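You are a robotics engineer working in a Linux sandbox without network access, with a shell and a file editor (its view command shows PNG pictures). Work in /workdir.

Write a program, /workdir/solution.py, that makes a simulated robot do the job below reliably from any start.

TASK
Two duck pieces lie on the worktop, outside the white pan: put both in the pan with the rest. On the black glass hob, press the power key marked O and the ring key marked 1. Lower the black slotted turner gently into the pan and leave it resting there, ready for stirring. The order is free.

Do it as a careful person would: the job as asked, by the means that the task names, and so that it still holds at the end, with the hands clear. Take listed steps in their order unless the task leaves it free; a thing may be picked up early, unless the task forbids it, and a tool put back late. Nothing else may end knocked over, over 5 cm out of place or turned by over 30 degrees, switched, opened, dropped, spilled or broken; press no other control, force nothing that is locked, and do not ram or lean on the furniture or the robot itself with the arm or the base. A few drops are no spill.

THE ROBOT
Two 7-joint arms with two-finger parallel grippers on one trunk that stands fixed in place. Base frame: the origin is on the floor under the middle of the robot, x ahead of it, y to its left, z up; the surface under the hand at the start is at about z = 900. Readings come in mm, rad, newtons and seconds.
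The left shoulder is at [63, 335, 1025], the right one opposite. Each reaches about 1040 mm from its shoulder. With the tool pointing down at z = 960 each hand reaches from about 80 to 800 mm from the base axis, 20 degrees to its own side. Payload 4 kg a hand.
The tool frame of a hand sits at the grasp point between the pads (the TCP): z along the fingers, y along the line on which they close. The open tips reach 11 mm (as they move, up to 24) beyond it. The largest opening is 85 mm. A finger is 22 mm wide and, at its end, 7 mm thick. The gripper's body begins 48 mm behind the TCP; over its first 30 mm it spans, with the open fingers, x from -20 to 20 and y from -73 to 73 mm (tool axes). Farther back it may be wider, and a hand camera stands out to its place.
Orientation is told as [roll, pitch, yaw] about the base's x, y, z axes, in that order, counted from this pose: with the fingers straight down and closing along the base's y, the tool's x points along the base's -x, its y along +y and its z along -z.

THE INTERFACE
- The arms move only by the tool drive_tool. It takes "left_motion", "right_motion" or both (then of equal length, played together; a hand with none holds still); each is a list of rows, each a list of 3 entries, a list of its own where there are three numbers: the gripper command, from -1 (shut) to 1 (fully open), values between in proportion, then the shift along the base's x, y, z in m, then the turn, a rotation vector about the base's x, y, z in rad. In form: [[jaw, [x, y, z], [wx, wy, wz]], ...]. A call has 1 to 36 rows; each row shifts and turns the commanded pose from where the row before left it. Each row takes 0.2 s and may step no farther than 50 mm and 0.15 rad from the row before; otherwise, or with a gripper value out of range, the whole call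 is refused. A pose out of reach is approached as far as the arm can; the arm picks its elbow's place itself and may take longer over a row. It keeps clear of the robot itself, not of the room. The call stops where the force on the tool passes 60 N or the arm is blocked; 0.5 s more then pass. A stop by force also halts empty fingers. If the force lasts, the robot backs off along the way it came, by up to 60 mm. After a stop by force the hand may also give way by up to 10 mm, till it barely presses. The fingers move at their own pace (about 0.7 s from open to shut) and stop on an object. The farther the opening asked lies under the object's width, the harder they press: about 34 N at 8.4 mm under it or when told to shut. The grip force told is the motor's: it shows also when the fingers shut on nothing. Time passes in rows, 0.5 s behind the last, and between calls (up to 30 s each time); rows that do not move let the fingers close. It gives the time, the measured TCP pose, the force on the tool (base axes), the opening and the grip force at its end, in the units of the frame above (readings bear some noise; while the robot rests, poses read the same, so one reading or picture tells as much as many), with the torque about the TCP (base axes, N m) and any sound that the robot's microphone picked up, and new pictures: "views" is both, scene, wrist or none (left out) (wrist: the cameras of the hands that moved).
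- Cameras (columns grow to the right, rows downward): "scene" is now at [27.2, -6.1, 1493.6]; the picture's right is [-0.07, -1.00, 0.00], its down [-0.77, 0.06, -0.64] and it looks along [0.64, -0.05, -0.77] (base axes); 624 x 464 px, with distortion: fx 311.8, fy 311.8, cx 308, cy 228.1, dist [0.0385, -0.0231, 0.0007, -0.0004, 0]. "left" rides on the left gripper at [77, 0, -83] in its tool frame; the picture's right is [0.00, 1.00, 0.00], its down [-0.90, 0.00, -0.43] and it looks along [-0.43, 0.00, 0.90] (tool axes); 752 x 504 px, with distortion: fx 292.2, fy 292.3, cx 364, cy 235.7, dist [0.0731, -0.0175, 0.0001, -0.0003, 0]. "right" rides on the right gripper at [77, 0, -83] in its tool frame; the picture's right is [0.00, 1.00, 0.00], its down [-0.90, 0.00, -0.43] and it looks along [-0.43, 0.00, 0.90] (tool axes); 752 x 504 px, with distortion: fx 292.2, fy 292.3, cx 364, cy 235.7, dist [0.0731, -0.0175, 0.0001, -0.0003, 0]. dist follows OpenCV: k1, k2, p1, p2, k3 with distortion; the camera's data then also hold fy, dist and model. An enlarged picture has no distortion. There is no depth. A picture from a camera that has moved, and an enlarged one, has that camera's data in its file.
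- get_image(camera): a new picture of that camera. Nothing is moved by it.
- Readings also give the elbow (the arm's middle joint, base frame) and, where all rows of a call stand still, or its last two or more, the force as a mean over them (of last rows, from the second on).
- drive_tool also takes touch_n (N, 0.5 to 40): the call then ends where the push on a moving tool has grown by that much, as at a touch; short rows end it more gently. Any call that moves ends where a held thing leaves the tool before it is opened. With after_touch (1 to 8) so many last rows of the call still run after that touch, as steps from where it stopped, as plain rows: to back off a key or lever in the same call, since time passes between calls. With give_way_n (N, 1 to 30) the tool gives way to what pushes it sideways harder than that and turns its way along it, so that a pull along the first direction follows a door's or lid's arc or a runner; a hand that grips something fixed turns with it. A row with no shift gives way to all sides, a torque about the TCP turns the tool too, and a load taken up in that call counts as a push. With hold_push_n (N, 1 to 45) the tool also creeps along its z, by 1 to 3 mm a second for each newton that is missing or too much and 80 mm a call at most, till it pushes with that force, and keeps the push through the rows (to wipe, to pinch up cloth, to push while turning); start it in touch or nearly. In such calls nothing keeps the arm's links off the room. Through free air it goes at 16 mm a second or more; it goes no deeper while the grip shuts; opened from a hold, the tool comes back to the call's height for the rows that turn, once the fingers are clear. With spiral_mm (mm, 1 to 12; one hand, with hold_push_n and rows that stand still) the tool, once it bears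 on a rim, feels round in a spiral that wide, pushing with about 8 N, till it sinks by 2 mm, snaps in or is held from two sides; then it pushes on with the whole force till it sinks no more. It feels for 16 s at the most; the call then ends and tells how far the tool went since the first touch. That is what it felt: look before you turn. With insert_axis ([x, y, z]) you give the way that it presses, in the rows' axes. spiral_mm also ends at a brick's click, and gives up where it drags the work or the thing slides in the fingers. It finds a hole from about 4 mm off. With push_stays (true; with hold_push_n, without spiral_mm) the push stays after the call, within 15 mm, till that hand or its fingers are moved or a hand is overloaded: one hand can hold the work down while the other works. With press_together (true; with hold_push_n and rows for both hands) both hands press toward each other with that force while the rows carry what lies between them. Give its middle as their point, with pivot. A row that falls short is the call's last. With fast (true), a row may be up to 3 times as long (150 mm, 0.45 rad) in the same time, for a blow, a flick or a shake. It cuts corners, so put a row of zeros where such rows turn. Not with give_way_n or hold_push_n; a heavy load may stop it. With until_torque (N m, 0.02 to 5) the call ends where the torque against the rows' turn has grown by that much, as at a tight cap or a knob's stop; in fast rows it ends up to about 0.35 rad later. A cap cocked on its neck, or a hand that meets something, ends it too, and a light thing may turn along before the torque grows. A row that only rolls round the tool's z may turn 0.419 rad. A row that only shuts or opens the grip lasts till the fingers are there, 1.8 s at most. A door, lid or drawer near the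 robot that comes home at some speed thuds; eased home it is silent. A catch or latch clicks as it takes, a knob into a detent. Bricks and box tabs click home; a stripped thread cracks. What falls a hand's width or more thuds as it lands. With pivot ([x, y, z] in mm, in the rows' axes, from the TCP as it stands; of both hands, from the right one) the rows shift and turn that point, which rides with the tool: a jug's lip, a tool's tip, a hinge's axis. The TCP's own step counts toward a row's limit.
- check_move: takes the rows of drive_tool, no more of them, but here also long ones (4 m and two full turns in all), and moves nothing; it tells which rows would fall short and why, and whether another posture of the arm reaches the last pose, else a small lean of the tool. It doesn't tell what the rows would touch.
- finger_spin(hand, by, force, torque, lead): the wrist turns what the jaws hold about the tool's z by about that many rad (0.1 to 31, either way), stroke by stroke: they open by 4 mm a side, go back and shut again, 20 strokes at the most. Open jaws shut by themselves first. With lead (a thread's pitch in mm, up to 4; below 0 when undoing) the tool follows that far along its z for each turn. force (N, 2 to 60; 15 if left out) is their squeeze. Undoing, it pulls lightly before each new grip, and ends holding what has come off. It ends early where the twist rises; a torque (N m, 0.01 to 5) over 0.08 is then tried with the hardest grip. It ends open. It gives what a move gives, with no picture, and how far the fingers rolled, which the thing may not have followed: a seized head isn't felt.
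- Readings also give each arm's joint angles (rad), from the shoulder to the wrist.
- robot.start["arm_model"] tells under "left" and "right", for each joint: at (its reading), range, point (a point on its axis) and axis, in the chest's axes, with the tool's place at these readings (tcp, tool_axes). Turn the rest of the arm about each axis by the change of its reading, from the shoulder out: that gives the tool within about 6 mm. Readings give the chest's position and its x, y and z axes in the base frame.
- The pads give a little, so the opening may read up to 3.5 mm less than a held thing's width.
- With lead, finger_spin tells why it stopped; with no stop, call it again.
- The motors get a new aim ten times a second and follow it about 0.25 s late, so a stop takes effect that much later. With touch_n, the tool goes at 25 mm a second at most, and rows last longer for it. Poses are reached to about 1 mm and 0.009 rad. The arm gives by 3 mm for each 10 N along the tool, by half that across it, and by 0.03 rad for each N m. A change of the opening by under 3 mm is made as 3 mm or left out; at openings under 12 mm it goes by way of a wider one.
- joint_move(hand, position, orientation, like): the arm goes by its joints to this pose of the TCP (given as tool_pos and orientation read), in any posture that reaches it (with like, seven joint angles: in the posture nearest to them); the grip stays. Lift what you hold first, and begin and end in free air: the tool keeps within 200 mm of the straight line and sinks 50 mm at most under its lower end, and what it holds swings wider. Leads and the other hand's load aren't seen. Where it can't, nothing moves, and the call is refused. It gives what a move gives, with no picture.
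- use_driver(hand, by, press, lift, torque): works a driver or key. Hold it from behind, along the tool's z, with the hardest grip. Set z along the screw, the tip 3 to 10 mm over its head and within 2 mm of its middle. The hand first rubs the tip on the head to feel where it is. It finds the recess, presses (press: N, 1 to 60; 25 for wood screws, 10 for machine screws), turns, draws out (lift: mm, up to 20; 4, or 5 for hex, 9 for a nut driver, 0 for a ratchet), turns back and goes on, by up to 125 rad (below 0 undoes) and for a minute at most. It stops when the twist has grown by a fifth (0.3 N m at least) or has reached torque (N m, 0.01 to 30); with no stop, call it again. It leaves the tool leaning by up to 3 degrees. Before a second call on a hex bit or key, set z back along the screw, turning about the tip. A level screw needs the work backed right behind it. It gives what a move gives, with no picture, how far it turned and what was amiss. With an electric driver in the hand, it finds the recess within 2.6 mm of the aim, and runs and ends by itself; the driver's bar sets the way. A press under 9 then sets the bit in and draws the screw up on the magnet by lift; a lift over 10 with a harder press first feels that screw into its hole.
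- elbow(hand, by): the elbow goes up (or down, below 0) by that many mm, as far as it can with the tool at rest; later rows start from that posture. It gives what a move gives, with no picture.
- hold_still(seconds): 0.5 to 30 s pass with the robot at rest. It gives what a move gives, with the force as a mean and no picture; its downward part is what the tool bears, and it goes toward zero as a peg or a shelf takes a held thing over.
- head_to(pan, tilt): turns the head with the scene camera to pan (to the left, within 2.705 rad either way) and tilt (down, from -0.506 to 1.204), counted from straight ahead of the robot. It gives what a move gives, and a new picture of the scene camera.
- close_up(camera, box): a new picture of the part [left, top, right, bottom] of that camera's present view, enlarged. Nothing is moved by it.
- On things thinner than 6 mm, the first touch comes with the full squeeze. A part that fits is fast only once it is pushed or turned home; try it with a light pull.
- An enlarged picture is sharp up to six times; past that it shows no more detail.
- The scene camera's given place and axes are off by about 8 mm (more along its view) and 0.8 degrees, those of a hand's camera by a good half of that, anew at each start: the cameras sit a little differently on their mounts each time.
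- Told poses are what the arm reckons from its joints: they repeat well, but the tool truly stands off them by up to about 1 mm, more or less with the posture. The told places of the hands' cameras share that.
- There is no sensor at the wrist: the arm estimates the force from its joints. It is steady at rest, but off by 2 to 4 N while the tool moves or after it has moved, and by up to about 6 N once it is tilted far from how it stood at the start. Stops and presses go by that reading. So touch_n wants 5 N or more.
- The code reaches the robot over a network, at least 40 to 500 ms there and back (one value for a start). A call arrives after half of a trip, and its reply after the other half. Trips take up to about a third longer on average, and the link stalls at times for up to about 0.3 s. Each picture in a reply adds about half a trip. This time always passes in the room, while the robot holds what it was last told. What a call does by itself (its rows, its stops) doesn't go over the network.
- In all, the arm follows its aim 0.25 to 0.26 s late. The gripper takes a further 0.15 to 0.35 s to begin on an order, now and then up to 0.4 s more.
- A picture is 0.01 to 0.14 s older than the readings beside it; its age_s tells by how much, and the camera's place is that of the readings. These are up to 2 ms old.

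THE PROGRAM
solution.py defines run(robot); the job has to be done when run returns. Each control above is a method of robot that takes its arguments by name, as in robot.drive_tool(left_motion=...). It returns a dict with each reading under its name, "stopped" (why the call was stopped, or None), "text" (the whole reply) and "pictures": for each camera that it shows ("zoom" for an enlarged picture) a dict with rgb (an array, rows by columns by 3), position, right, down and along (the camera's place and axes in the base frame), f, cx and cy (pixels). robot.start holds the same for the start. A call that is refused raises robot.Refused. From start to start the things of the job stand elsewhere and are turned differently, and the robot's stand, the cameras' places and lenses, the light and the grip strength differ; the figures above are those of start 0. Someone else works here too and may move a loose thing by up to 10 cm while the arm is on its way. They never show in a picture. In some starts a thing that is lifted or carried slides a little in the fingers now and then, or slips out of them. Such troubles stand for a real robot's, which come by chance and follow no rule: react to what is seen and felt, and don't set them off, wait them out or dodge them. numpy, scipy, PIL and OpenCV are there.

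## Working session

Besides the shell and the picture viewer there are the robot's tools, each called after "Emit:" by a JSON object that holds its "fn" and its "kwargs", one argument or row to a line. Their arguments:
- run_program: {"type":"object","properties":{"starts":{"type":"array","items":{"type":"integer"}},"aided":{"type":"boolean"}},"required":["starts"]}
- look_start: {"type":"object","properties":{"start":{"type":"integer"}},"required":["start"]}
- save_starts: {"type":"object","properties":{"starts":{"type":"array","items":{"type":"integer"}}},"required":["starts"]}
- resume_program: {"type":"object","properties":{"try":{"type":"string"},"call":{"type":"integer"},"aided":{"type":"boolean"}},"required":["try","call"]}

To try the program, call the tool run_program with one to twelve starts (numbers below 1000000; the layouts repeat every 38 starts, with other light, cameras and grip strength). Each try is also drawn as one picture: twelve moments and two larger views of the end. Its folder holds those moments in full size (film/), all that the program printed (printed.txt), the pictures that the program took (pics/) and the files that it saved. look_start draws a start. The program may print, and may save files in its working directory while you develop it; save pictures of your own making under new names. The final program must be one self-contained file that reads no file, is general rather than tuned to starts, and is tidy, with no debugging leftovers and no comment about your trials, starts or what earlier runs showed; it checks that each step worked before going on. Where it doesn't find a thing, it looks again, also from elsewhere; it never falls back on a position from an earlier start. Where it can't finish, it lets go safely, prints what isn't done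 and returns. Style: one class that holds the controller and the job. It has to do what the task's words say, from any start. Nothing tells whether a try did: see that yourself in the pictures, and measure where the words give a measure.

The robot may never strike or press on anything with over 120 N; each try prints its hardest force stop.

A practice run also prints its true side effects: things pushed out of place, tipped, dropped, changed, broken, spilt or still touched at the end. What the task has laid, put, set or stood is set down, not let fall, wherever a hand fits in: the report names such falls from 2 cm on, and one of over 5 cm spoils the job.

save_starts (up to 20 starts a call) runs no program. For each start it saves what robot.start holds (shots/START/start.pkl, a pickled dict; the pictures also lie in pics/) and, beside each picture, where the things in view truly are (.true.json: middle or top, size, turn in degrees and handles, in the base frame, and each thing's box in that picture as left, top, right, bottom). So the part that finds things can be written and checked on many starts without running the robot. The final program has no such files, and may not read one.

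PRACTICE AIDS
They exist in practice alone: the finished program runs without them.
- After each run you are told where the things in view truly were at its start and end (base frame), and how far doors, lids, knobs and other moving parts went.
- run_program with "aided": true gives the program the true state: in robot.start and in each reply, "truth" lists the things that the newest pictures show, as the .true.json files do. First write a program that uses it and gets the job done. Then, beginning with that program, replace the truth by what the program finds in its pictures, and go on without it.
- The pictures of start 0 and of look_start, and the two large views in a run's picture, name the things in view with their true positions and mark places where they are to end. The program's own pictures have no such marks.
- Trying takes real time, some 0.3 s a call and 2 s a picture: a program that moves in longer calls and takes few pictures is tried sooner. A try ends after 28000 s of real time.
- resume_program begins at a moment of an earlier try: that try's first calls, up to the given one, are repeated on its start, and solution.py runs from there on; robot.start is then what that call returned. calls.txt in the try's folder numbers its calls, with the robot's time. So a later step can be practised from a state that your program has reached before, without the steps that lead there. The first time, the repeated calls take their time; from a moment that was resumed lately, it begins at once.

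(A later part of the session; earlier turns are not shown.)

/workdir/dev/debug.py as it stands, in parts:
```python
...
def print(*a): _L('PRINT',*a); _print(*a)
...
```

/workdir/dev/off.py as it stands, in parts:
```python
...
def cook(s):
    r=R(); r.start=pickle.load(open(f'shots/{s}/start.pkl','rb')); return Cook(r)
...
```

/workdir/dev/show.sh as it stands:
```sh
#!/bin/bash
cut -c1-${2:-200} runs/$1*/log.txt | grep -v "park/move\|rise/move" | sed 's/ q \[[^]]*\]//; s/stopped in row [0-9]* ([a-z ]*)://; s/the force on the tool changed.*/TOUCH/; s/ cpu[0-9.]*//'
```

Emit:
{"fn": "run_program", "kwargs": {
  "starts": [10,30,7,36,3,1],
  "aided": true
}}

```text
start 10: the program ran to its end; ended at 290 s after 145 calls; force stops 0; side effects: something was spilt; picture: runs/009_start10/film.png
truly, at the start (base frame, mm): duck piece middle [472.0, 304.0, 914.0], turned -122.0 degrees; shallow casserole pan middle [835.0, -108.0, 934.0], turned -90.0 degrees; duck piece middle [391.0, -273.0, 912.0], turned 118.0 degrees; hob power key middle [574.0, 10.0, 905.0], slid to -0.0 (shut 0.0, open 2.0); left zone key middle [574.0, -140.0, 905.0], slid to -0.0 (shut 0.0, open 2.0); slotted turner middle [804.0, 157.0, 916.0], turned -175.0 degrees; minus key middle [574.0, -35.0, 905.0], slid to -0.0 (shut 0.0, open 2.0); middle zone key middle [574.0, -195.0, 905.0], slid to -0.0 (shut 0.0, open 2.0); right zone key middle [574.0, -250.0, 905.0], slid to -0.0 (shut 0.0, open 2.0); plus key middle [574.0, -75.0, 905.0], slid to -0.0 (shut 0.0, open 2.0)
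truly, at the end (base frame, mm): duck piece middle [787.0, -104.0, 925.0], turned -82.0 degrees; shallow casserole pan middle [835.0, -108.0, 934.0], turned -90.0 degrees; duck piece middle [829.0, -76.0, 916.0], turned 86.0 degrees; left zone key middle [574.0, -140.0, 905.0], slid to -0.0 (shut 0.0, open 2.0); slotted turner middle [789.0, -110.0, 959.0], turned 20.0 degrees; measuring jug middle [650.0, 715.0, 972.0], turned -102.0 degrees; steel mixing bowl middle [665.0, 400.0, 950.0], turned -90.0 degrees; whisk middle [700.0, 570.0, 927.0], turned 178.0 degrees; wire skimmer middle [726.0, -562.0, 916.0], turned -114.0 degrees; right zone key middle [574.0, -250.0, 905.0], slid to -0.0 (shut 0.0, open 2.0); spoon rest middle [693.0, -325.0, 915.0], turned -89.0 degrees; trivet middle [650.0, -850.0, 909.0], turned -90.0 degrees; kettle switch middle [789.0, 730.0, 938.0], turned to 0.0 degrees (shut 0.0, open 14.0)
truly, parts that move: hob power key slides from 0 (shut) to 2 (open) mm: -0 at the start, -0 to 1.5 on the way, -0 at the end; left zone key slides from 0 (shut) to 2 (open) mm: -0 at the start, -0 to 1.5 on the way, -0 at the end; minus key slides from 0 (shut) to 2 (open) mm: -0 at the start, -0 to -0 on the way, -0 at the end; middle zone key slides from 0 (shut) to 2 (open) mm: -0 at the start, -0 to -0 on the way, -0 at the end; right zone key slides from 0 (shut) to 2 (open) mm: -0 at the start, -0 to -0 on the way, -0 at the end; plus key slides from 0 (shut) to 2 (open) mm: -0 at the start, -0 to -0 on the way, -0 at the end; top drawer unit drawer slides from 0 (shut) to 635 (open) mm: 0 at the start, 0 to 0 on the way, 0 at the end; kettle switch turns from 0 (shut) to 14 (open) degrees: 0 at the start, 0 to 0 on the way, 0 at the end
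Turner: a finger met something on the way down
All done.

start 30: the program ran to its end; ended at 26 s after 9 calls; force stops 0; side effects: none; picture: runs/009_start30/film.png
truly, at the start (base frame, mm): duck piece middle [367.0, -180.0, 914.0], turned 124.0 degrees; shallow casserole pan middle [835.0, -158.0, 934.0], turned -90.0 degrees; duck piece middle [362.0, -274.0, 912.0], turned -40.0 degrees; hob power key middle [574.0, -40.0, 905.0], slid to -0.0 (shut 0.0, open 2.0); left zone key middle [574.0, -190.0, 905.0], slid to -0.0 (shut 0.0, open 2.0); slotted turner middle [627.0, 189.0, 916.0], turned -177.0 degrees; right zone key middle [574.0, -300.0, 905.0], slid to -0.0 (shut 0.0, open 2.0); middle zone key middle [574.0, -245.0, 905.0], slid to -0.0 (shut 0.0, open 2.0); minus key middle [574.0, -85.0, 905.0], slid to -0.0 (shut 0.0, open 2.0); plus key middle [574.0, -125.0, 905.0], slid to -0.0 (shut 0.0, open 2.0); duck piece middle [734.0, -94.0, 924.0], turned -90.0 degrees; duck piece middle [764.0, -55.0, 924.0], turned -90.0 degrees; duck piece middle [756.0, -91.0, 920.0], turned -90.0 degrees; spoon rest middle [693.0, -375.0, 915.0], turned -89.0 degrees; steel mixing bowl middle [665.0, 350.0, 950.0], turned -90.0 degrees; duck piece middle [771.0, -82.0, 920.0], turned -90.0 degrees
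truly, at the end (base frame, mm): duck piece middle [367.0, -180.0, 914.0], turned 124.0 degrees; shallow casserole pan middle [835.0, -158.0, 934.0], turned -90.0 degrees; duck piece middle [362.0, -274.0, 912.0], turned -40.0 degrees; hob power key middle [574.0, -40.0, 905.0], slid to -0.0 (shut 0.0, open 2.0); left zone key middle [574.0, -190.0, 905.0], slid to -0.0 (shut 0.0, open 2.0); slotted turner middle [627.0, 189.0, 916.0], turned -177.0 degrees; measuring jug middle [650.0, 665.0, 972.0], turned -102.0 degrees; right zone key middle [574.0, -300.0, 905.0], slid to -0.0 (shut 0.0, open 2.0); spoon rest middle [693.0, -375.0, 915.0], turned -89.0 degrees; middle zone key middle [574.0, -245.0, 905.0], slid to -0.0 (shut 0.0, open 2.0); steel mixing bowl middle [665.0, 350.0, 950.0], turned -90.0 degrees; wire skimmer middle [726.0, -612.0, 916.0], turned -114.0 degrees; whisk middle [700.0, 520.0, 927.0], turned 178.0 degrees; top pan drawer unit pan drawer middle [589.0, -400.0, 776.0], slid to 0.0 (shut 0.0, open 635.0); kettle switch middle [789.0, 680.0, 938.0], turned to 0.0 degrees (shut 0.0, open 14.0); duck piece middle [745.0, -238.0, 921.0], turned -90.0 degrees
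truly, parts that move: hob power key slides from 0 (shut) to 2 (open) mm: -0 at the start, -0 to -0 on the way, -0 at the end; left zone key slides from 0 (shut) to 2 (open) mm: -0 at the start, -0 to -0 on the way, -0 at the end; right zone key slides from 0 (shut) to 2 (open) mm: -0 at the start, -0 to -0 on the way, -0 at the end; middle zone key slides from 0 (shut) to 2 (open) mm: -0 at the start, -0 to -0 on the way, -0 at the end; minus key slides from 0 (shut) to 2 (open) mm: -0 at the start, -0 to -0 on the way, -0 at the end; plus key slides from 0 (shut) to 2 (open) mm: -0 at the start, -0 to -0 on the way, -0 at the end; top drawer unit drawer slides from 0 (shut) to 635 (open) mm: 0 at the start, 0 to 0 on the way, 0 at the end; kettle switch turns from 0 (shut) to 14 (open) degrees: 0 at the start, 0 to 0 on the way, 0 at the end
Stopped: the right hand didn't get where it should (None)
While withdrawing: the right hand didn't get where it should (None)
Not done: the duck pieces put in the pan; the power key and ring key 1 pressed; the turner laid in the pan

start 7: the program did not end by itself; ended at 684 s after 258 calls; force stops 0; side effects: spilled 3 ml or g; turner is still touched; something was spilt; picture: runs/009_start7/film.png
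truly, at the start (base frame, mm): duck piece middle [251.0, -73.0, 914.0], turned -82.0 degrees; shallow casserole pan middle [785.0, -208.0, 934.0], turned -90.0 degrees; duck piece middle [339.0, -312.0, 912.0], turned -140.0 degrees; hob power key middle [524.0, -90.0, 905.0], slid to -0.0 (shut 0.0, open 2.0); left zone key middle [524.0, -240.0, 905.0], slid to -0.0 (shut 0.0, open 2.0); slotted turner middle [592.0, 131.0, 916.0], turned -173.0 degrees; middle zone key middle [524.0, -295.0, 905.0], slid to -0.0 (shut 0.0, open 2.0); right zone key middle [524.0, -350.0, 905.0], slid to -0.0 (shut 0.0, open 2.0); plus key middle [524.0, -175.0, 905.0], slid to -0.0 (shut 0.0, open 2.0); minus key middle [524.0, -135.0, 905.0], slid to -0.0 (shut 0.0, open 2.0); steel mixing bowl middle [615.0, 300.0, 950.0], turned -90.0 degrees; duck piece middle [680.0, -234.0, 921.0], turned -90.0 degrees; duck piece middle [695.0, -288.0, 921.0], turned -90.0 degrees; spoon rest middle [643.0, -425.0, 915.0], turned -89.0 degrees; duck piece middle [701.0, -205.0, 919.0], turned -90.0 degrees; duck piece middle [684.0, -144.0, 924.0], turned -90.0 degrees
truly, at the end (base frame, mm): duck piece middle [741.0, -209.0, 925.0], turned -151.0 degrees; shallow casserole pan middle [785.0, -208.0, 934.0], turned -90.0 degrees; left zone key middle [524.0, -240.0, 905.0], slid to -0.0 (shut 0.0, open 2.0); slotted turner middle [379.0, 137.0, 916.0], turned 66.0 degrees; measuring jug middle [600.0, 615.0, 972.0], turned -102.0 degrees; minus key middle [524.0, -135.0, 905.0], slid to -0.0 (shut 0.0, open 2.0); top drawer unit drawer middle [540.0, 250.0, 777.0], slid to 0.0 (shut 0.0, open 635.0); whisk middle [650.0, 470.0, 927.0], turned 178.0 degrees; steel mixing bowl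 middle [615.0, 300.0, 950.0], turned -90.0 degrees; kettle switch middle [739.0, 630.0, 938.0], turned to 0.0 degrees (shut 0.0, open 14.0); kettle lid middle [842.0, 589.0, 1115.0], turned to -0.0 degrees (shut 0.0, open 82.0); second drawer unit drawer middle [540.0, 250.0, 633.0], slid to 0.0 (shut 0.0, open 635.0); middle zone key middle [524.0, -295.0, 905.0], slid to -0.0 (shut 0.0, open 2.0); duck piece middle [709.0, -136.0, 923.0], turned 137.0 degrees; kettle middle [820.0, 571.0, 1014.0], turned -140.0 degrees; duck piece middle [706.0, -160.0, 921.0], turned 13.0 degrees
truly, parts that move: hob power key slides from 0 (shut) to 2 (open) mm: -0 at the start, -0 to 1.4 on the way, -0 at the end; left zone key slides from 0 (shut) to 2 (open) mm: -0 at the start, -0 to 1.5 on the way, -0 at the end; middle zone key slides from 0 (shut) to 2 (open) mm: -0 at the start, -0 to -0 on the way, -0 at the end; right zone key slides from 0 (shut) to 2 (open) mm: -0 at the start, -0 to -0 on the way, -0 at the end; plus key slides from 0 (shut) to 2 (open) mm: -0 at the start, -0 to -0 on the way, -0 at the end; minus key slides from 0 (shut) to 2 (open) mm: -0 at the start, -0 to -0 on the way, -0 at the end; top drawer unit drawer slides from 0 (shut) to 635 (open) mm: 0 at the start, 0 to 0 on the way, 0 at the end; kettle switch turns from 0 (shut) to 14 (open) degrees: 0 at the start, 0 to 0 on the way, 0 at the end
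Turner: the pan's rim isn't in view
Turner: the pan's rim isn't in view
Turner: the pan's rim isn't in view
Turner: the pan's rim isn't in view
Turner: the pan's rim isn't in view
Turner: the pan's rim isn't in view
Turner: the pan's rim isn't in view
Turner: the pan's rim isn't in view

start 36: the program ran to its end; ended at 283 s after 132 calls; force stops 0; side effects: none; picture: runs/009_start36/film.png
truly, at the start (base frame, mm): duck piece middle [375.0, 220.0, 914.0], turned -175.0 degrees; shallow casserole pan middle [785.0, -208.0, 934.0], turned -90.0 degrees; duck piece middle [429.0, -203.0, 912.0], turned -47.0 degrees; hob power key middle [524.0, -90.0, 905.0], slid to -0.0 (shut 0.0, open 2.0); left zone key middle [524.0, -240.0, 905.0], slid to -0.0 (shut 0.0, open 2.0); slotted turner middle [746.0, 40.0, 916.0], turned 177.0 degrees; minus key middle [524.0, -135.0, 905.0], slid to -0.0 (shut 0.0, open 2.0); plus key middle [524.0, -175.0, 905.0], slid to -0.0 (shut 0.0, open 2.0); middle zone key middle [524.0, -295.0, 905.0], slid to -0.0 (shut 0.0, open 2.0); right zone key middle [524.0, -350.0, 905.0], slid to -0.0 (shut 0.0, open 2.0); steel mixing bowl middle [615.0, 300.0, 950.0], turned -90.0 degrees
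truly, at the end (base frame, mm): duck piece middle [773.0, -160.0, 927.0], turned -135.0 degrees; shallow casserole pan middle [785.0, -208.0, 934.0], turned -90.0 degrees; duck piece middle [757.0, -226.0, 928.0], turned -97.0 degrees; hob power key middle [524.0, -90.0, 905.0], slid to -0.0 (shut 0.0, open 2.0); left zone key middle [524.0, -240.0, 905.0], slid to -0.0 (shut 0.0, open 2.0); slotted turner middle [736.0, -216.0, 955.0], turned 10.0 degrees; measuring jug middle [600.0, 615.0, 972.0], turned -102.0 degrees; right zone key middle [524.0, -350.0, 905.0], slid to -0.0 (shut 0.0, open 2.0); wire skimmer middle [676.0, -662.0, 916.0], turned -114.0 degrees; spoon rest middle [643.0, -425.0, 915.0], turned -89.0 degrees; whisk middle [650.0, 470.0, 927.0], turned 178.0 degrees; kettle switch middle [739.0, 630.0, 938.0], turned to 0.0 degrees (shut 0.0, open 14.0); middle zone key middle [524.0, -295.0, 905.0], slid to -0.0 (shut 0.0, open 2.0); steel mixing bowl middle [615.0, 300.0, 950.0], turned -90.0 degrees; kettle lid middle [842.0, 589.0, 1115.0], turned to -0.0 degrees (shut 0.0, open 82.0); top pan drawer unit pan drawer middle [539.0, -450.0, 776.0], slid to 0.0 (shut 0.0, open 635.0)
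truly, parts that move: hob power key slides from 0 (shut) to 2 (open) mm: -0 at the start, -0 to 1.5 on the way, -0 at the end; left zone key slides from 0 (shut) to 2 (open) mm: -0 at the start, -0 to 1.5 on the way, -0 at the end; minus key slides from 0 (shut) to 2 (open) mm: -0 at the start, -0 to -0 on the way, -0 at the end; plus key slides from 0 (shut) to 2 (open) mm: -0 at the start, -0 to -0 on the way, -0 at the end; middle zone key slides from 0 (shut) to 2 (open) mm: -0 at the start, -0 to -0 on the way, -0 at the end; right zone key slides from 0 (shut) to 2 (open) mm: -0 at the start, -0 to -0 on the way, -0 at the end; top drawer unit drawer slides from 0 (shut) to 635 (open) mm: 0 at the start, 0 to 0 on the way, 0 at the end; kettle switch turns from 0 (shut) to 14 (open) degrees: 0 at the start, 0 to 0 on the way, 0 at the end
All done.

start 3: the program ran to its end; ended at 27 s after 9 calls; force stops 0; side effects: none; picture: runs/009_start3/film.png
truly, at the start (base frame, mm): duck piece middle [326.0, -200.0, 914.0], turned -34.0 degrees; shallow casserole pan middle [785.0, -158.0, 934.0], turned -90.0 degrees; duck piece middle [250.0, -244.0, 912.0], turned -105.0 degrees; hob power key middle [524.0, -40.0, 905.0], slid to -0.0 (shut 0.0, open 2.0); left zone key middle [524.0, -190.0, 905.0], slid to -0.0 (shut 0.0, open 2.0); slotted turner middle [658.0, 167.0, 916.0], turned -2.0 degrees; middle zone key middle [524.0, -245.0, 905.0], slid to -0.0 (shut 0.0, open 2.0); right zone key middle [524.0, -300.0, 905.0], slid to -0.0 (shut 0.0, open 2.0); plus key middle [524.0, -125.0, 905.0], slid to -0.0 (shut 0.0, open 2.0); minus key middle [524.0, -85.0, 905.0], slid to -0.0 (shut 0.0, open 2.0); spoon rest middle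 [643.0, -375.0, 915.0], turned -89.0 degrees; duck piece middle [680.0, -184.0, 921.0], turned -90.0 degrees; duck piece middle [695.0, -238.0, 921.0], turned -90.0 degrees; duck piece middle [705.0, -201.0, 923.0], turned -90.0 degrees; duck piece middle [719.0, -255.0, 924.0], turned -90.0 degrees; duck piece middle [701.0, -155.0, 919.0], turned -90.0 degrees
truly, at the end (base frame, mm): duck piece middle [326.0, -200.0, 914.0], turned -34.0 degrees; shallow casserole pan middle [785.0, -158.0, 934.0], turned -90.0 degrees; duck piece middle [250.0, -244.0, 912.0], turned -105.0 degrees; hob power key middle [524.0, -40.0, 905.0], slid to -0.0 (shut 0.0, open 2.0); left zone key middle [524.0, -190.0, 905.0], slid to -0.0 (shut 0.0, open 2.0); slotted turner middle [658.0, 167.0, 916.0], turned -2.0 degrees; measuring jug middle [600.0, 665.0, 972.0], turned -102.0 degrees; right zone key middle [524.0, -300.0, 905.0], slid to -0.0 (shut 0.0, open 2.0); spoon rest middle [643.0, -375.0, 915.0], turned -89.0 degrees; middle zone key middle [524.0, -245.0, 905.0], slid to -0.0 (shut 0.0, open 2.0); wire skimmer middle [676.0, -612.0, 916.0], turned -114.0 degrees; whisk middle [650.0, 520.0, 927.0], turned 178.0 degrees; steel mixing bowl middle [615.0, 350.0, 950.0], turned -90.0 degrees; top pan drawer unit pan drawer middle [539.0, -400.0, 776.0], slid to 0.0 (shut 0.0, open 635.0); kettle switch middle [739.0, 680.0, 938.0], turned to 0.0 degrees (shut 0.0, open 14.0); duck piece middle [695.0, -238.0, 921.0], turned -90.0 degrees
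truly, parts that move: hob power key slides from 0 (shut) to 2 (open) mm: -0 at the start, -0 to -0 on the way, -0 at the end; left zone key slides from 0 (shut) to 2 (open) mm: -0 at the start, -0 to -0 on the way, -0 at the end; middle zone key slides from 0 (shut) to 2 (open) mm: -0 at the start, -0 to -0 on the way, -0 at the end; right zone key slides from 0 (shut) to 2 (open) mm: -0 at the start, -0 to -0 on the way, -0 at the end; plus key slides from 0 (shut) to 2 (open) mm: -0 at the start, -0 to -0 on the way, -0 at the end; minus key slides from 0 (shut) to 2 (open) mm: -0 at the start, -0 to -0 on the way, -0 at the end; top drawer unit drawer slides from 0 (shut) to 635 (open) mm: 0 at the start, 0 to 0 on the way, 0 at the end; kettle switch turns from 0 (shut) to 14 (open) degrees: 0 at the start, 0 to 0 on the way, 0 at the end
Stopped: the right hand didn't get where it should (None)
While withdrawing: the right hand didn't get where it should (None)
Not done: the duck pieces put in the pan; the power key and ring key 1 pressed; the turner laid in the pan

start 1: the program ran to its end; ended at 248 s after 117 calls; force stops 0; side effects: none; picture: runs/009_start1/film.png
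truly, at the start (base frame, mm): duck piece middle [359.0, 72.0, 914.0], turned -92.0 degrees; shallow casserole pan middle [835.0, -158.0, 934.0], turned -90.0 degrees; duck piece middle [417.0, 100.0, 912.0], turned -91.0 degrees; hob power key middle [574.0, -40.0, 905.0], slid to -0.0 (shut 0.0, open 2.0); left zone key middle [574.0, -190.0, 905.0], slid to -0.0 (shut 0.0, open 2.0); slotted turner middle [691.0, 109.0, 916.0], turned -6.0 degrees; minus key middle [574.0, -85.0, 905.0], slid to -0.0 (shut 0.0, open 2.0); middle zone key middle [574.0, -245.0, 905.0], slid to -0.0 (shut 0.0, open 2.0); plus key middle [574.0, -125.0, 905.0], slid to -0.0 (shut 0.0, open 2.0); right zone key middle [574.0, -300.0, 905.0], slid to -0.0 (shut 0.0, open 2.0)
truly, at the end (base frame, mm): duck piece middle [812.0, -176.0, 926.0], turned -135.0 degrees; shallow casserole pan middle [835.0, -158.0, 934.0], turned -90.0 degrees; duck piece middle [818.0, -129.0, 930.0], turned -130.0 degrees; hob power key middle [574.0, -40.0, 905.0], slid to -0.0 (shut 0.0, open 2.0); left zone key middle [574.0, -190.0, 905.0], slid to -0.0 (shut 0.0, open 2.0); slotted turner middle [788.0, -170.0, 955.0], turned 13.0 degrees; measuring jug middle [650.0, 665.0, 972.0], turned -102.0 degrees; steel mixing bowl middle [665.0, 350.0, 950.0], turned -90.0 degrees; wire skimmer middle [726.0, -612.0, 916.0], turned -114.0 degrees; whisk middle [700.0, 520.0, 927.0], turned 178.0 degrees; right zone key middle [574.0, -300.0, 905.0], slid to -0.0 (shut 0.0, open 2.0); spoon rest middle [693.0, -375.0, 915.0], turned -89.0 degrees; middle zone key middle [574.0, -245.0, 905.0], slid to -0.0 (shut 0.0, open 2.0); kettle switch middle [789.0, 680.0, 938.0], turned to 0.0 degrees (shut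 0.0, open 14.0); top pan drawer unit pan drawer middle [589.0, -400.0, 776.0], slid to 0.0 (shut 0.0, open 635.0)
truly, parts that move: hob power key slides from 0 (shut) to 2 (open) mm: -0 at the start, -0 to 1.5 on the way, -0 at the end; left zone key slides from 0 (shut) to 2 (open) mm: -0 at the start, -0 to 1.5 on the way, -0 at the end; minus key slides from 0 (shut) to 2 (open) mm: -0 at the start, -0 to -0 on the way, -0 at the end; middle zone key slides from 0 (shut) to 2 (open) mm: -0 at the start, -0 to -0 on the way, -0 at the end; plus key slides from 0 (shut) to 2 (open) mm: -0 at the start, -0 to -0 on the way, -0 at the end; right zone key slides from 0 (shut) to 2 (open) mm: -0 at the start, -0 to -0 on the way, -0 at the end; top drawer unit drawer slides from 0 (shut) to 635 (open) mm: 0 at the start, 0 to 0 on the way, 0 at the end; kettle switch turns from 0 (shut) to 14 (open) degrees: 0 at the start, 0 to 0 on the way, 0 at the end
All done.
```

```bash
cd /workdir; cat runs/009_start30/log.txt | cut -c1-220; cat runs/009_start3/log.txt | cut -c1-220; ls runs/009_start7; tail -5 runs/009_start7/calls.txt; tail -5 runs/009_start7/printed.txt; dev/show.sh 009_start10 170 | grep -v "grasp/\|TRUE slot" | sed -n '1,75p'
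```

```text
1 6s l park/move 25 [480.9, 206.3, 1131.0] F [0.4, -0.3, 0.7] w 85.3 g 0.1 q [0.6, 0.3, 0.5, 1.2, -0.1, 1.6, 0.1]  
      TRUE duck pi 36.0 [367.0, -180.0, 914.0] 124.0 0 [900.0, 929.0]
      TRUE duck pi 31.0 [362.0, -274.0, 912.0] -40.0 0 [900.0, 925.0]
      TRUE slotted 336.0 [627.0, 189.0, 916.0] -177.0 0 [900.0, 932.0]
2 9s l park/move 11 [449.6, 561.0, 1159.6] F [0.6, -0.2, 1.4] w 85.3 g 0.0 q [-0.1, 0.4, 0.7, 1.1, -0.2, 1.8, 0.7]  
3 15s r park/move 28 [479.1, -370.6, 1131.4] F [-2.5, 0.2, -0.8] w 85.3 g 0.1 q [2.4, -0.3, 2.3, 1.3, 0.2, 1.6, -0.2]  
4 22s r park/move 36 [462.3, -473.5, 1147.3] F [-0.3, -0.3, -0.7] w 85.3 g 0.1 q [2.7, -0.3, 3.1, 1.2, 0.0, 1.7, -3.1]  
5 23s r park/move 25 [462.3, -473.5, 1147.3] F [-0.2, -0.4, -0.9] w 85.3 g 0.0 q [2.7, -0.3, 3.1, 1.2, 0.0, 1.7, -3.1]  
6 23s r park/move 25 [462.3, -473.4, 1147.3] F [-0.2, -0.4, -0.9] w 85.3 g 0.0 q [2.7, -0.3, 3.1, 1.2, 0.0, 1.7, -3.1]  
PRINT Stopped: the right hand didn't get where it should (None)
7 24s r park/move 28 [462.3, -473.4, 1147.3] F [-0.2, -0.3, -0.8] w 85.3 g 0.1 q [2.7, -0.3, 3.1, 1.2, 0.0, 1.7, -3.1]  
8 25s r park/move 28 [462.3, -473.4, 1147.3] F [-0.2, -0.4, -0.9] w 85.3 g 0.1 q [2.7, -0.3, 3.1, 1.2, 0.0, 1.7, -3.1]  
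9 26s r park/move 28 [462.3, -473.4, 1147.3] F [-0.2, -0.3, -0.8] w 85.3 g 0.1 q [2.7, -0.3, 3.1, 1.2, 0.0, 1.7, -3.1]  
PRINT While withdrawing: the right hand didn't get where it should (None)
PRINT Not done: the duck pieces put in the pan; the power key and ring key 1 pressed; the turner laid in the pan
1 6s l park/move 26 [479.1, 228.1, 1131.1] F [-0.2, 0.1, -0.2] w 85.1 g 0.1 q [0.6, 0.3, 0.5, 1.3, -0.1, 1.6, 0.1]  
      TRUE duck pi 36.0 [326.0, -200.0, 914.0] -34.0 0 [900.0, 929.0]
      TRUE duck pi 31.0 [250.0, -244.0, 912.0] -105.0 0 [900.0, 925.0]
      TRUE slotted 336.0 [658.0, 167.0, 916.0] -2.0 0 [900.0, 932.0]
2 9s l park/move 11 [449.6, 560.4, 1159.1] F [-0.2, 0.3, 0.3] w 85.1 g 0.1 q [-0.1, 0.4, 0.7, 1.1, -0.3, 1.7, 0.8]  
3 15s r park/move 28 [479.9, -355.8, 1129.1] F [-1.4, 0.5, -0.8] w 85.1 g 0.1 q [2.5, -0.3, 2.3, 1.3, 0.2, 1.6, -0.2]  
4 22s r park/move 36 [463.2, -467.4, 1145.4] F [-1.5, -0.4, -0.7] w 85.1 g 0.0 q [2.7, -0.3, 3.1, 1.2, 0.0, 1.6, -3.1]  
5 23s r park/move 25 [463.2, -467.5, 1145.2] F [-1.5, -0.4, -0.7] w 85.1 g 0.0 q [2.7, -0.3, 3.1, 1.2, 0.0, 1.6, -3.1]  
6 24s r park/move 25 [463.2, -467.5, 1145.2] F [-1.5, -0.5, -0.7] w 85.1 g 0.0 q [2.7, -0.3, 3.1, 1.2, 0.0, 1.6, -3.1]  
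PRINT Stopped: the right hand didn't get where it should (None)
7 25s r park/move 28 [463.2, -467.5, 1145.2] F [-1.6, -0.5, -0.7] w 85.1 g 0.0 q [2.7, -0.3, 3.1, 1.2, 0.0, 1.6, -3.1]  
8 26s r park/move 28 [463.2, -467.5, 1145.2] F [-1.6, -0.4, -0.7] w 85.1 g 0.0 q [2.7, -0.3, 3.1, 1.2, 0.0, 1.6, -3.1]  
9 27s r park/move 28 [463.2, -467.5, 1145.2] F [-1.6, -0.5, -0.7] w 85.1 g 0.1 q [2.7, -0.3, 3.1, 1.2, 0.0, 1.6, -3.1]  
PRINT While withdrawing: the right hand didn't get where it should (None)
PRINT Not done: the duck pieces put in the pan; the power key and ring key 1 pressed; the turner laid in the pan
calls.txt
film
film.png
pics
printed.txt
solution.py
254 670.7 s drive_tool
255 671.1 s get_image
256 676.6 s drive_tool
257 679.1 s drive_tool
258 683.5 s drive_tool
Turner: the pan's rim isn't in view
Turner: the pan's rim isn't in view
Turner: the pan's rim isn't in view
Turner: the pan's rim isn't in view
Turner: the pan's rim isn't in view
      TRUE duck pi 36.0 [472.0, 304.0, 914.0] -122.0 0 [900.0, 929.0]
      TRUE duck pi 31.0 [391.0, -273.0, 912.0] 118.0 0 [900.0, 925.0]
   find_pan (shot0) -> (0.24 [794,-96,963] 0.00)
   find_panel (shot0) -> (0.52 [564,-114,906] 0.00)
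   find_bowl (shot0) -> (0.47 [641,381,1000] 0.00)
7 21s l look_down/move 8 [597.2, 376.8, 1130.7] F [0.7, 1.0, -0.2] w 85.1 g 0.1  
   find_bowl (shot1) -> (0.60 [666,405,1000] 0.00)
11 29s r look_down/move 16 [761.0, -108.2, 1088.1] F [-0.6, 1.5, 1.7] w 85.1 g 0.0  
   find_pan (shot2) -> (0.47 [840,-104,963] 0.00)
   map_meat () -> 0
   find_ducks (shot3) -> (([461,289,914] ~) ([385,-260,914] ~))
16 42s r look_down/move 23 [447.7, 268.7, 1059.2] F [-2.0, 0.5, 0.8] w 85.1 g 0.1  
   find_ducks (shot4) -> (([472,306,914] ~))
   plan_duck_grip (right shot4) -> ([465,303,928] R(22,30,0) 51.81)
18 44s r pick_duck/move 8 [465.0, 303.0, 1010.5] F [-2.7, -1.7, -0.1] w 52.4 g 0.0  
   find_ducks (shot5) -> (([473,306,914] ~))
20 46s r pick_duck/move 5 [464.4, 302.1, 966.8] F [-2.4, 1.1, 1.3] w 52.4 g 0.1  
21 52s r pick_duck/lower 25 [464.7, 302.0, 926.9] F [-2.2, -0.6, 0.8] w 52.4 g 0.1  
      TRUE duck pi 36.0 [471.0, 304.0, 914.0] -123.0 0 [900.0, 929.0]
      TRUE duck pi 36.0 [471.0, 306.0, 914.0] -123.0 0 [900.0, 929.0]
      TRUE duck pi 36.0 [471.0, 307.0, 914.0] -124.0 0 [900.0, 929.0]
      TRUE duck pi 36.0 [470.0, 309.0, 914.0] -124.0 0 [900.0, 929.0]
      TRUE duck pi 36.0 [470.0, 308.0, 998.0] -124.0 0 [983.0, 1012.0]
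34 71s r look_down/move 16 [806.6, -113.7, 1088.3] F [-2.5, 0.6, 1.6] w 20.0 g 8.8  
      TRUE duck pi 36.0 [813.0, -108.0, 1076.0] -130.0 0 [1062.0, 1091.0]
   find_pan (shot6) -> (0.51 [840,-102,963] 0.00)
   plan_duck_spot (right) -> ([804,-109,938] R(17,25,0))
36 74s r place_duck/move 6 [804.5, -108.8, 1009.7] F [-3.2, 0.2, 0.0] w 20.0 g 8.4  
      TRUE duck pi 36.0 [810.0, -103.0, 997.0] -130.0 5 [981.0, 1013.0]
37 75s r place_duck/move 5 [803.7, -108.9, 973.4] F [-1.8, 1.8, -0.2] w 20.0 g 8.6  
      TRUE duck pi 36.0 [809.0, -103.0, 960.0] -130.0 5 [944.0, 977.0]
38 80s r place_duck/lower 23 [803.3, -109.3, 939.7] F [-3.0, -0.5, 1.3] w 20.0 g 8.8  
      TRUE duck pi 36.0 [809.0, -104.0, 927.0] -130.0 5 [911.0, 943.0]
39 82s r release/set_opening 1 [803.4, -109.3, 938.4] F [-2.3, -0.7, -0.1] w 29.9 g 0.0  
      TRUE duck pi 36.0 [803.0, -106.0, 927.0] -128.0 8 [909.0, 944.0]
41 85s r look_down/move 4 [806.7, -112.2, 1088.1] F [-2.2, -0.7, 1.0] w 84.9 g 0.1  
      TRUE duck pi 36.0 [803.0, -106.0, 927.0] -127.0 8 [909.0, 944.0]
   find_pan (shot7) -> (0.50 [840,-102,963] 0.00)
   map_meat () -> 1529
   find_ducks (shot8) -> (([385,-260,914] ~))
46 94s r look_down/move 11 [360.9, -265.3, 1060.1] F [-2.1, -0.8, 1.9] w 84.9 g 0.0  
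   find_ducks (shot9) -> (([394,-269,914] ~))
   plan_duck_grip (right shot9) -> ([394,-269,926] R(46,-0,0) 61.00)
48 96s r pick_duck/move 7 [394.5, -269.6, 1010.6] F [-1.6, 0.4, 0.4] w 60.7 g 0.0  
   find_ducks (shot10) -> (([390,-268,914] ~))
50 98s r pick_duck/move 5 [390.4, -267.7, 965.4] F [-0.6, -0.8, 1.2] w 60.7 g 0.0  
51 104s r pick_duck/lower 25 [390.2, -268.0, 925.5] F [-2.6, 0.8, 0.9] w 60.7 g 0.1  
      TRUE duck pi 31.0 [390.0, -272.0, 912.0] 119.0 0 [900.0, 925.0]
      TRUE duck pi 31.0 [389.0, -271.0, 912.0] 120.0 0 [900.0, 925.0]
      TRUE duck pi 31.0 [389.0, -272.0, 997.0] 120.0 0 [985.0, 1009.0]
64 123s r look_down/move 14 [807.5, -112.0, 1088.1] F [-3.0, 0.6, -1.1] w 28.8 g 5.3  
      TRUE duck pi 31.0 [812.0, -112.0, 1075.0] 92.0 30 [1053.0, 1098.0]
      TRUE duck pi 31.0 [812.0, -112.0, 1076.0] 92.0 30 [1053.0, 1098.0]
   find_pan (shot11) -> (0.50 [840,-102,963] 0.00)
   plan_duck_spot (right) -> ([823,-53,938] R(17,30,0))
66 125s r place_duck/move 6 [822.7, -52.5, 1009.8] F [-1.8, -1.6, 0.4] w 28.8 g 5.6  
      TRUE duck pi 31.0 [827.0, -53.0, 997.0] 92.0 30 [975.0, 1019.0]
67 127s r place_duck/move 5 [824.2, -52.7, 973.0] F [-2.0, -1.0, 0.3] w 28.8 g 5.8  
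      TRUE duck pi 31.0 [829.0, -53.0, 960.0] 92.0 30 [938.0, 983.0]
68 132s r place_duck/lower 23 [823.4, -52.8, 938.1] F [-1.6, 0.7, 2.2] w 28.8 g 6.0  
      TRUE duck pi 31.0 [831.0, -52.0, 926.0] 91.0 12 [909.0, 943.0]
69 133s r release/set_opening 1 [823.2, -52.6, 938.0] F [-1.1, 1.0, 1.0] w 39.1 g 0.0  
      TRUE duck pi 31.0 [841.0, -55.0, 925.0] 86.0 9 [909.0, 941.0]
      TRUE duck pi 31.0 [846.0, -56.0, 925.0] 87.0 2 [912.0, 938.0]
71 137s r look_down/move 5 [806.5, -113.0, 1088.6] F [-2.6, -0.1, 1.5] w 85.1 g 0.0  
      TRUE duck pi 31.0 [847.0, -56.0, 925.0] 91.0 2 [912.0, 938.0]
      TRUE duck pi 31.0 [846.0, -56.0, 925.0] 91.0 3 [912.0, 939.0]
   find_pan (shot12) -> (0.51 [840,-102,963] 0.00)
   map_meat () -> 858
      TRUE duck pi 31.0 [851.0, -71.0, 925.0] 87.0 3 [911.0, 939.0]
      TRUE duck pi 31.0 [852.0, -73.0, 925.0] 102.0 8 [909.0, 940.0]
      TRUE duck pi 31.0 [852.0, -73.0, 924.0] 102.0 8 [908.0, 940.0]
   find_ducks (shot13) -> ()
76 147s r read_hob/move 14 [523.6, -115.2, 1040.4] F [-2.3, 0.2, -0.3] w 85.1 g 0.0  
      TRUE duck pi 31.0 [853.0, -74.0, 925.0] 104.0 7 [910.0, 940.0]
```

```bash
cd /workdir && cat > dev/t7.py <<'E'
from off import *
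for s in range(38):
    st=cook(s).robot.start
    print(s,*[(np.round(st[h+'_tool_pos']).astype(int).tolist(),np.round(st[h+'_joint angles'],1).tolist()) for h in ('left','right')])
print(st['arm_model']['right']['range'],st['arm_model']['left']['range'])
E
python3 dev/t7.py; dev/show.sh 009_start10 170 | grep -v "grasp/" | sed -n '/hob.*True_/,$p' | awk '/TRUE duck/{n++; if(n%4)next}1' | head -90
```

```text
0 ([356, 124, 1153], [0.6, 0.1, -0.0, 1.4, 0.0, 1.6, 2.5]) ([338, -164, 1231], [0.5, 0.1, -0.0, 1.2, 0.0, 1.9, 2.6])
1 ([361, 104, 1197], [0.5, 0.2, -0.2, 1.2, 0.0, 1.8, 2.5]) ([316, -205, 1237], [0.8, -0.0, 0.4, 1.3, 0.0, 1.9, 2.7])
2 ([344, 152, 1185], [0.5, 0.1, -0.0, 1.4, 0.0, 1.7, 2.6]) ([318, -200, 1196], [0.6, -0.1, 0.1, 1.4, 0.0, 1.8, 2.7])
3 ([367, 85, 1153], [0.7, 0.2, -0.0, 1.3, 0.0, 1.6, 2.5]) ([375, -266, 1153], [2.0, -0.4, 1.3, 1.5, 0.4, 1.7, 2.4])
4 ([365, 91, 1153], [0.6, 0.2, -0.1, 1.3, 0.0, 1.6, 2.5]) ([392, -240, 1153], [-0.8, 0.3, -1.4, 1.4, 0.3, 1.7, 2.6])
5 ([358, 115, 1153], [0.6, 0.1, -0.1, 1.4, 0.0, 1.6, 2.5]) ([327, -186, 1182], [0.5, -0.0, -0.0, 1.4, 0.0, 1.7, 2.6])
6 ([362, 102, 1195], [0.5, 0.2, -0.2, 1.2, 0.0, 1.8, 2.5]) ([335, -169, 1214], [0.5, 0.0, 0.0, 1.3, -0.0, 1.8, 2.6])
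7 ([370, 68, 1153], [0.7, 0.2, 0.0, 1.3, -0.0, 1.7, 2.4]) ([376, -265, 1206], [-0.9, 0.2, -1.5, 1.3, 0.3, 1.8, 2.7])
8 ([367, 85, 1198], [0.6, 0.2, -0.0, 1.1, 0.0, 1.8, 2.5]) ([391, -240, 1153], [-0.7, 0.2, -1.1, 1.4, 0.2, 1.6, 2.7])
9 ([368, 74, 1153], [0.5, 0.2, -0.2, 1.3, 0.0, 1.7, 2.4]) ([433, -328, 1153], [2.1, -0.5, 1.5, 1.4, 0.5, 1.8, 2.6])
10 ([361, 106, 1195], [0.5, 0.2, -0.1, 1.2, 0.0, 1.8, 2.5]) ([332, -177, 1208], [0.5, 0.0, 0.0, 1.3, 0.0, 1.8, 2.6])
11 ([350, 137, 1204], [0.5, 0.1, -0.1, 1.2, 0.0, 1.8, 2.5]) ([406, -218, 1153], [-0.6, 0.3, -1.2, 1.4, 0.3, 1.7, 2.6])
12 ([456, 58, 1153], [0.5, 0.4, -0.1, 1.0, 0.1, 1.7, 2.5]) ([357, -290, 1204], [1.7, -0.2, 1.2, 1.4, 0.2, 1.8, 2.7])
13 ([359, 110, 1184], [0.6, 0.2, -0.1, 1.3, 0.0, 1.7, 2.5]) ([402, -224, 1153], [-0.5, 0.2, -1.0, 1.4, 0.2, 1.6, 2.7])
14 ([355, 125, 1153], [0.6, 0.1, -0.0, 1.4, 0.0, 1.6, 2.5]) ([335, -171, 1216], [0.5, 0.0, -0.0, 1.3, 0.0, 1.8, 2.6])
15 ([368, 80, 1153], [0.5, 0.2, -0.2, 1.3, 0.0, 1.7, 2.4]) ([389, -246, 1174], [2.1, -0.3, 1.6, 1.4, 0.3, 1.7, 2.6])
16 ([458, 44, 1153], [0.5, 0.5, -0.3, 0.9, 0.1, 1.8, 2.4]) ([299, -229, 1253], [1.5, -0.2, 0.9, 1.3, 0.2, 2.0, 2.5])
17 ([350, 140, 1189], [0.6, 0.1, 0.0, 1.3, -0.0, 1.7, 2.6]) ([416, -195, 1153], [-0.2, 0.2, -0.8, 1.3, 0.2, 1.7, 2.6])
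18 ([356, 122, 1153], [0.5, 0.1, -0.2, 1.4, 0.0, 1.6, 2.5]) ([413, -202, 1153], [-0.3, 0.2, -0.9, 1.3, 0.2, 1.7, 2.6])
19 ([368, 80, 1181], [0.7, 0.2, -0.0, 1.2, 0.0, 1.7, 2.5]) ([413, -202, 1153], [-0.4, 0.3, -1.0, 1.3, 0.2, 1.7, 2.6])
20 ([429, 168, 1153], [0.1, 0.2, -0.5, 1.3, 0.1, 1.7, 2.6]) ([381, -259, 1192], [0.1, 0.1, -0.1, 1.3, 0.0, 1.8, 2.9])
21 ([354, 127, 1153], [0.4, 0.1, -0.3, 1.4, 0.0, 1.6, 2.5]) ([343, -154, 1198], [0.5, 0.1, -0.0, 1.3, 0.0, 1.8, 2.6])
22 ([369, 73, 1153], [0.6, 0.2, -0.1, 1.3, 0.0, 1.7, 2.4]) ([358, -288, 1214], [1.7, -0.2, 1.3, 1.4, 0.2, 1.8, 2.8])
23 ([350, 138, 1206], [0.5, 0.1, -0.1, 1.2, 0.0, 1.8, 2.5]) ([348, -144, 1188], [0.6, 0.1, -0.0, 1.3, 0.0, 1.7, 2.6])
24 ([354, 127, 1176], [0.6, 0.1, 0.0, 1.3, -0.0, 1.7, 2.5]) ([344, -153, 1175], [0.5, 0.1, -0.0, 1.4, 0.0, 1.7, 2.6])
25 ([369, 76, 1202], [0.7, 0.2, -0.0, 1.1, 0.0, 1.8, 2.4]) ([404, -220, 1153], [-0.6, 0.3, -1.1, 1.4, 0.2, 1.7, 2.6])
26 ([351, 136, 1153], [0.2, 0.1, -0.4, 1.4, 0.0, 1.6, 2.5]) ([420, -187, 1153], [-0.1, 0.2, -0.6, 1.3, 0.1, 1.7, 2.6])
27 ([368, 75, 1153], [0.6, 0.2, -0.1, 1.3, 0.0, 1.7, 2.4]) ([382, -256, 1153], [2.1, -0.4, 1.4, 1.5, 0.4, 1.7, 2.5])
28 ([362, 104, 1153], [0.6, 0.2, -0.0, 1.3, 0.0, 1.6, 2.5]) ([316, -205, 1204], [0.6, -0.1, 0.1, 1.4, 0.0, 1.8, 2.7])
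29 ([355, 124, 1153], [0.5, 0.1, -0.1, 1.4, 0.0, 1.6, 2.5]) ([395, -235, 1154], [-0.6, 0.2, -1.1, 1.4, 0.2, 1.6, 2.7])
30 ([457, 55, 1188], [0.6, 0.5, -0.1, 0.8, 0.0, 1.9, 2.5]) ([358, -289, 1153], [1.9, -0.4, 1.2, 1.6, 0.4, 1.7, 2.4])
31 ([365, 92, 1190], [0.6, 0.2, -0.1, 1.2, 0.0, 1.8, 2.5]) ([326, -188, 1184], [0.5, -0.0, -0.0, 1.4, 0.0, 1.7, 2.7])
32 ([372, 56, 1184], [0.7, 0.3, -0.1, 1.1, 0.0, 1.8, 2.4]) ([305, -219, 1215], [1.3, -0.1, 0.7, 1.4, 0.1, 1.8, 2.6])
33 ([356, 120, 1176], [0.6, 0.1, -0.1, 1.3, 0.0, 1.7, 2.5]) ([396, -234, 1153], [-0.7, 0.3, -1.4, 1.4, 0.3, 1.7, 2.5])
34 ([361, 107, 1192], [0.5, 0.2, -0.1, 1.2, 0.0, 1.8, 2.5]) ([412, -206, 1153], [-0.3, 0.2, -0.9, 1.3, 0.2, 1.7, 2.6])
35 ([358, 117, 1185], [0.6, 0.1, 0.0, 1.3, -0.0, 1.7, 2.5]) ([417, -194, 1153], [-0.3, 0.3, -0.9, 1.3, 0.2, 1.7, 2.6])
36 ([367, 79, 1197], [0.7, 0.2, -0.0, 1.1, 0.0, 1.8, 2.5]) ([301, -226, 1231], [1.3, -0.2, 0.7, 1.4, 0.1, 1.9, 2.6])
37 ([351, 136, 1193], [0.5, 0.1, -0.1, 1.3, 0.0, 1.8, 2.6]) ([356, -122, 1179], [0.5, 0.1, -0.1, 1.3, 0.0, 1.7, 2.5])
[[-3.05433, 3.05433], [-2.19911, 2.19911], [-3.05433, 3.05433], [0.03491, 2.53073], [-3.05433, 3.05433], [-2.04204, 2.04204], [-3.05433, 3.05433]] [[-3.05433, 3.05433], [-2.19911, 2.19911], [-3.05433, 3.05433], [0.03491, 2.53073], [-3.05433, 3.05433], [-2.04204, 2.04204], [-3.05433, 3.05433]]
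   hob [235, 337, 339] [0.66, 0.66] (True, np.True_)
   find_turner (shot20) -> (0.75 [779,153,913] 3.21)
   plan_turner_grip () -> (left [817,157,930] R(4,25,-6) False)
96 182s l look_down/move 16 [778.3, 153.1, 1125.9] F [2.3, 1.6, 0.0] w 85.1 g 0.1  
      TRUE duck pi 36.0 [803.0, -108.0, 927.0] -127.0 8 [909.0, 944.0]
   find_turner (shot21) -> (0.81 [809,165,913] 3.21)
   find_turner (shot21) -> (0.83 [813,165,915] 3.23)
   find_turner (shot21) -> (0.81 [814,165,915] 3.24)
   plan_turner_grip () -> (left [865,170,929] R(5,35,0) False)
98 185s l pick_turner/move 6 [865.5, 170.0, 1039.5] F [1.8, 3.1, -0.1] w 85.1 g 0.0  
   find_turner (shot22) -> (0.63 [805,165,913] 3.21)
   find_turner (shot22) -> (0.60 [809,165,915] 3.23)
   find_turner (shot22) -> (0.58 [809,166,915] 3.21)
100 187s l pick_turner/move 3 [859.8, 169.5, 1024.6] F [2.1, 2.3, -0.6] w 48.3 g 0.1  
101 189s l pick_turner/move 7 [859.8, 169.7, 953.9] F [2.0, 1.6, -0.4] w 48.3 g 0.1  
      TRUE duck pi 36.0 [803.0, -108.0, 927.0] -124.0 8 [909.0, 944.0]
      TRUE slotted 336.0 [712.0, 188.0, 916.0] -176.0 0 [900.0, 932.0]
102 192s l pick_turner/lower 16 [859.9, 170.0, 938.0] F [1.2, 2.2, 2.2] w 48.3 g 0.3  the force on t
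103 194s l pick_turner/lower 6 [859.9, 169.9, 937.9] F [1.1, 1.2, 1.3] w 48.3 g 0.5  the force on the
      TRUE slotted 336.0 [711.0, 188.0, 916.0] -176.0 0 [900.0, 932.0]
PRINT Turner: a finger met something on the way down
      TRUE duck pi 36.0 [803.0, -109.0, 927.0] -127.0 8 [909.0, 944.0]
      TRUE duck pi 36.0 [804.0, -109.0, 927.0] -122.0 8 [909.0, 944.0]
   find_turner (shot23) -> (0.81 [698,183,913] 3.21)
   plan_turner_grip () -> (left [754,187,929] R(4,15,0) False)
108 206s l look_down/move 14 [698.2, 182.0, 1125.2] F [1.6, 1.7, -1.3] w 85.1 g 0.1  
      TRUE duck pi 31.0 [837.0, -70.0, 916.0] 73.0 151 [893.0, 938.0]
   find_turner (shot24) -> (0.84 [713,195,913] 3.21)
   find_turner (shot24) -> (0.83 [719,195,915] 3.21)
   find_turner (shot24) -> (0.81 [720,196,915] 3.22)
   plan_turner_grip () -> (left [773,200,929] R(5,25,0) False)
110 209s l pick_turner/move 5 [773.9, 200.4, 1040.3] F [1.3, 2.3, 0.3] w 85.1 g 0.0  
      TRUE duck pi 31.0 [832.0, -71.0, 915.0] 71.0 148 [892.0, 938.0]
   find_turner (shot25) -> (0.65 [717,196,913] 3.21)
   find_turner (shot25) -> (0.63 [717,196,915] 3.21)
   find_turner (shot25) -> (0.61 [717,196,915] 3.21)
112 211s l pick_turner/move 3 [770.2, 199.6, 1025.1] F [0.6, 0.9, -0.2] w 48.3 g 0.0  
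113 213s l pick_turner/move 7 [770.3, 200.2, 953.6] F [0.9, 1.9, 1.7] w 48.3 g 0.0  
      TRUE duck pi 31.0 [830.0, -71.0, 916.0] 69.0 149 [893.0, 938.0]
114 217s l pick_turner/lower 16 [770.2, 200.8, 929.7] F [1.3, 1.6, -0.1] w 48.3 g 0.0  
      TRUE duck pi 31.0 [829.0, -71.0, 916.0] 66.0 150 [893.0, 938.0]
      TRUE slotted 336.0 [711.0, 192.0, 916.0] -173.0 0 [900.0, 932.0]
116 221s l pick_turner/move 10 [770.0, 200.0, 1040.0] F [1.0, 1.6, -2.1] w 22.1 g 45.1  
      TRUE slotted 336.0 [711.0, 191.0, 1026.0] -173.0 0 [1010.0, 1042.0]
117 225s l set_down/move 20 [387.7, 84.0, 1040.4] F [1.8, 1.2, 0.3] w 22.1 g 44.8  
      TRUE duck pi 31.0 [829.0, -67.0, 916.0] 87.0 145 [892.0, 940.0]
      TRUE slotted 336.0 [412.0, 137.0, 1026.0] 63.0 1 [1009.0, 1044.0]
118 227s l set_down/move 8 [389.1, 83.5, 953.4] F [2.1, 0.9, 1.2] w 22.1 g 44.9  
      TRUE slotted 336.0 [414.0, 137.0, 939.0] 63.0 0 [922.0, 957.0]
119 231s l set_down/lower 16 [388.7, 83.8, 929.4] F [1.3, 0.1, 4.2] w 22.1 g 44.8  
      TRUE duck pi 31.0 [825.0, -68.0, 916.0] 86.0 149 [893.0, 940.0]
      TRUE slotted 336.0 [414.0, 137.0, 916.0] 63.0 0 [900.0, 932.0]
120 232s l release/set_opening 1 [388.8, 83.8, 927.5] F [0.9, 0.4, 1.1] w 41.6 g 0.2  
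      TRUE duck pi 36.0 [802.0, -109.0, 926.0] -101.0 8 [909.0, 944.0]
      TRUE duck pi 31.0 [825.0, -69.0, 916.0] 82.0 146 [892.0, 940.0]
   find_turner (shot26) -> (0.86 [410,135,913] 1.12)
   plan_turner_grip () -> (right [380,73,929] R(64,35,0) True)
125 247s r look_down/move 20 [409.5, 136.1, 1123.5] F [-1.4, 0.5, 1.3] w 85.1 g 0.0  
      TRUE duck pi 31.0 [823.0, -69.0, 917.0] 73.0 151 [894.0, 939.0]
   find_turner (shot27) -> (0.83 [416,144,913] 1.12)
   find_turner (shot27) -> (0.85 [414,140,915] 1.10)
   find_turner (shot27) -> (0.83 [414,140,915] 1.10)
   plan_turner_grip () -> (right [383,78,929] R(63,35,0) True)
127 250s r pick_turner/move 5 [383.0, 77.9, 1040.9] F [-2.6, -0.8, 0.3] w 85.1 g 0.1  
      TRUE duck pi 31.0 [824.0, -69.0, 917.0] 81.0 150 [894.0, 940.0]
   find_turner (shot28) -> (0.77 [420,155,913] 1.12)
   find_turner (shot28) -> (0.81 [414,141,916] 1.10)
   find_turner (shot28) -> (0.80 [413,140,915] 1.11)
129 252s r pick_turner/move 3 [382.0, 78.0, 1024.5] F [-3.2, 0.5, 1.2] w 48.3 g 0.0  
130 254s r pick_turner/move 7 [381.7, 77.8, 953.8] F [-2.6, -1.9, 1.3] w 48.3 g 0.0  
      TRUE duck pi 31.0 [826.0, -70.0, 916.0] 86.0 150 [893.0, 939.0]
131 258s r pick_turner/lower 16 [382.3, 77.7, 928.7] F [-2.4, -0.2, 0.5] w 48.3 g 0.0  
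      TRUE duck pi 31.0 [827.0, -71.0, 916.0] 88.0 148 [893.0, 940.0]
      TRUE slotted 336.0 [413.0, 137.0, 916.0] 63.0 0 [900.0, 932.0]
133 262s r pick_turner/move 10 [382.1, 77.5, 1039.8] F [-1.4, -0.7, -0.5] w 20.7 g 45.3  
      TRUE slotted 336.0 [413.0, 137.0, 1027.0] 63.0 0 [1011.0, 1043.0]
   plan_turner_rest (right) -> ([-145,-43,0] 0.29 0.16)
134 266s r lay_turner_in_pan/move 19 [727.7, -134.9, 1052.3] F [-2.0, -1.0, -0.7] w 20.7 g 45.1  
      TRUE duck pi 31.0 [830.0, -72.0, 916.0] 93.0 146 [892.0, 940.0]
      TRUE slotted 336.0 [787.0, -117.0, 1025.0] 16.0 13 [971.0, 1079.0]
   find_pan (shot29) -> (0.30 [842,-102,963] 0.00)
136 268s r lay_turner_in_pan/move 3 [730.1, -135.7, 1052.6] F [-1.5, -0.1, 0.0] w 20.7 g 44.6  
      TRUE duck pi 31.0 [830.0, -73.0, 916.0] 91.0 147 [893.0, 940.0]
      TRUE slotted 336.0 [790.0, -118.0, 1025.0] 16.0 13 [972.0, 1079.0]
137 270s r lay_turner_in_pan/move 6 [730.1, -135.8, 1022.9] F [-2.8, 0.8, -0.1] w 20.7 g 44.9  
      TRUE slotted 336.0 [790.0, -118.0, 996.0] 16.0 13 [942.0, 1049.0]
138 276s r lay_turner_in_pan/lower 36 [729.7, -136.0, 982.0] F [-0.9, -0.3, 3.7] w 20.7 g 44.5  the 
      TRUE duck pi 31.0 [829.0, -73.0, 916.0] 74.0 150 [893.0, 938.0]
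      TRUE slotted 336.0 [790.0, -118.0, 960.0] 16.0 9 [919.0, 1001.0]
139 278s r lay_turner_in_pan/lower 11 [729.6, -135.7, 981.9] F [-1.7, -0.8, 4.4] w 20.7 g 44.8  the f
```

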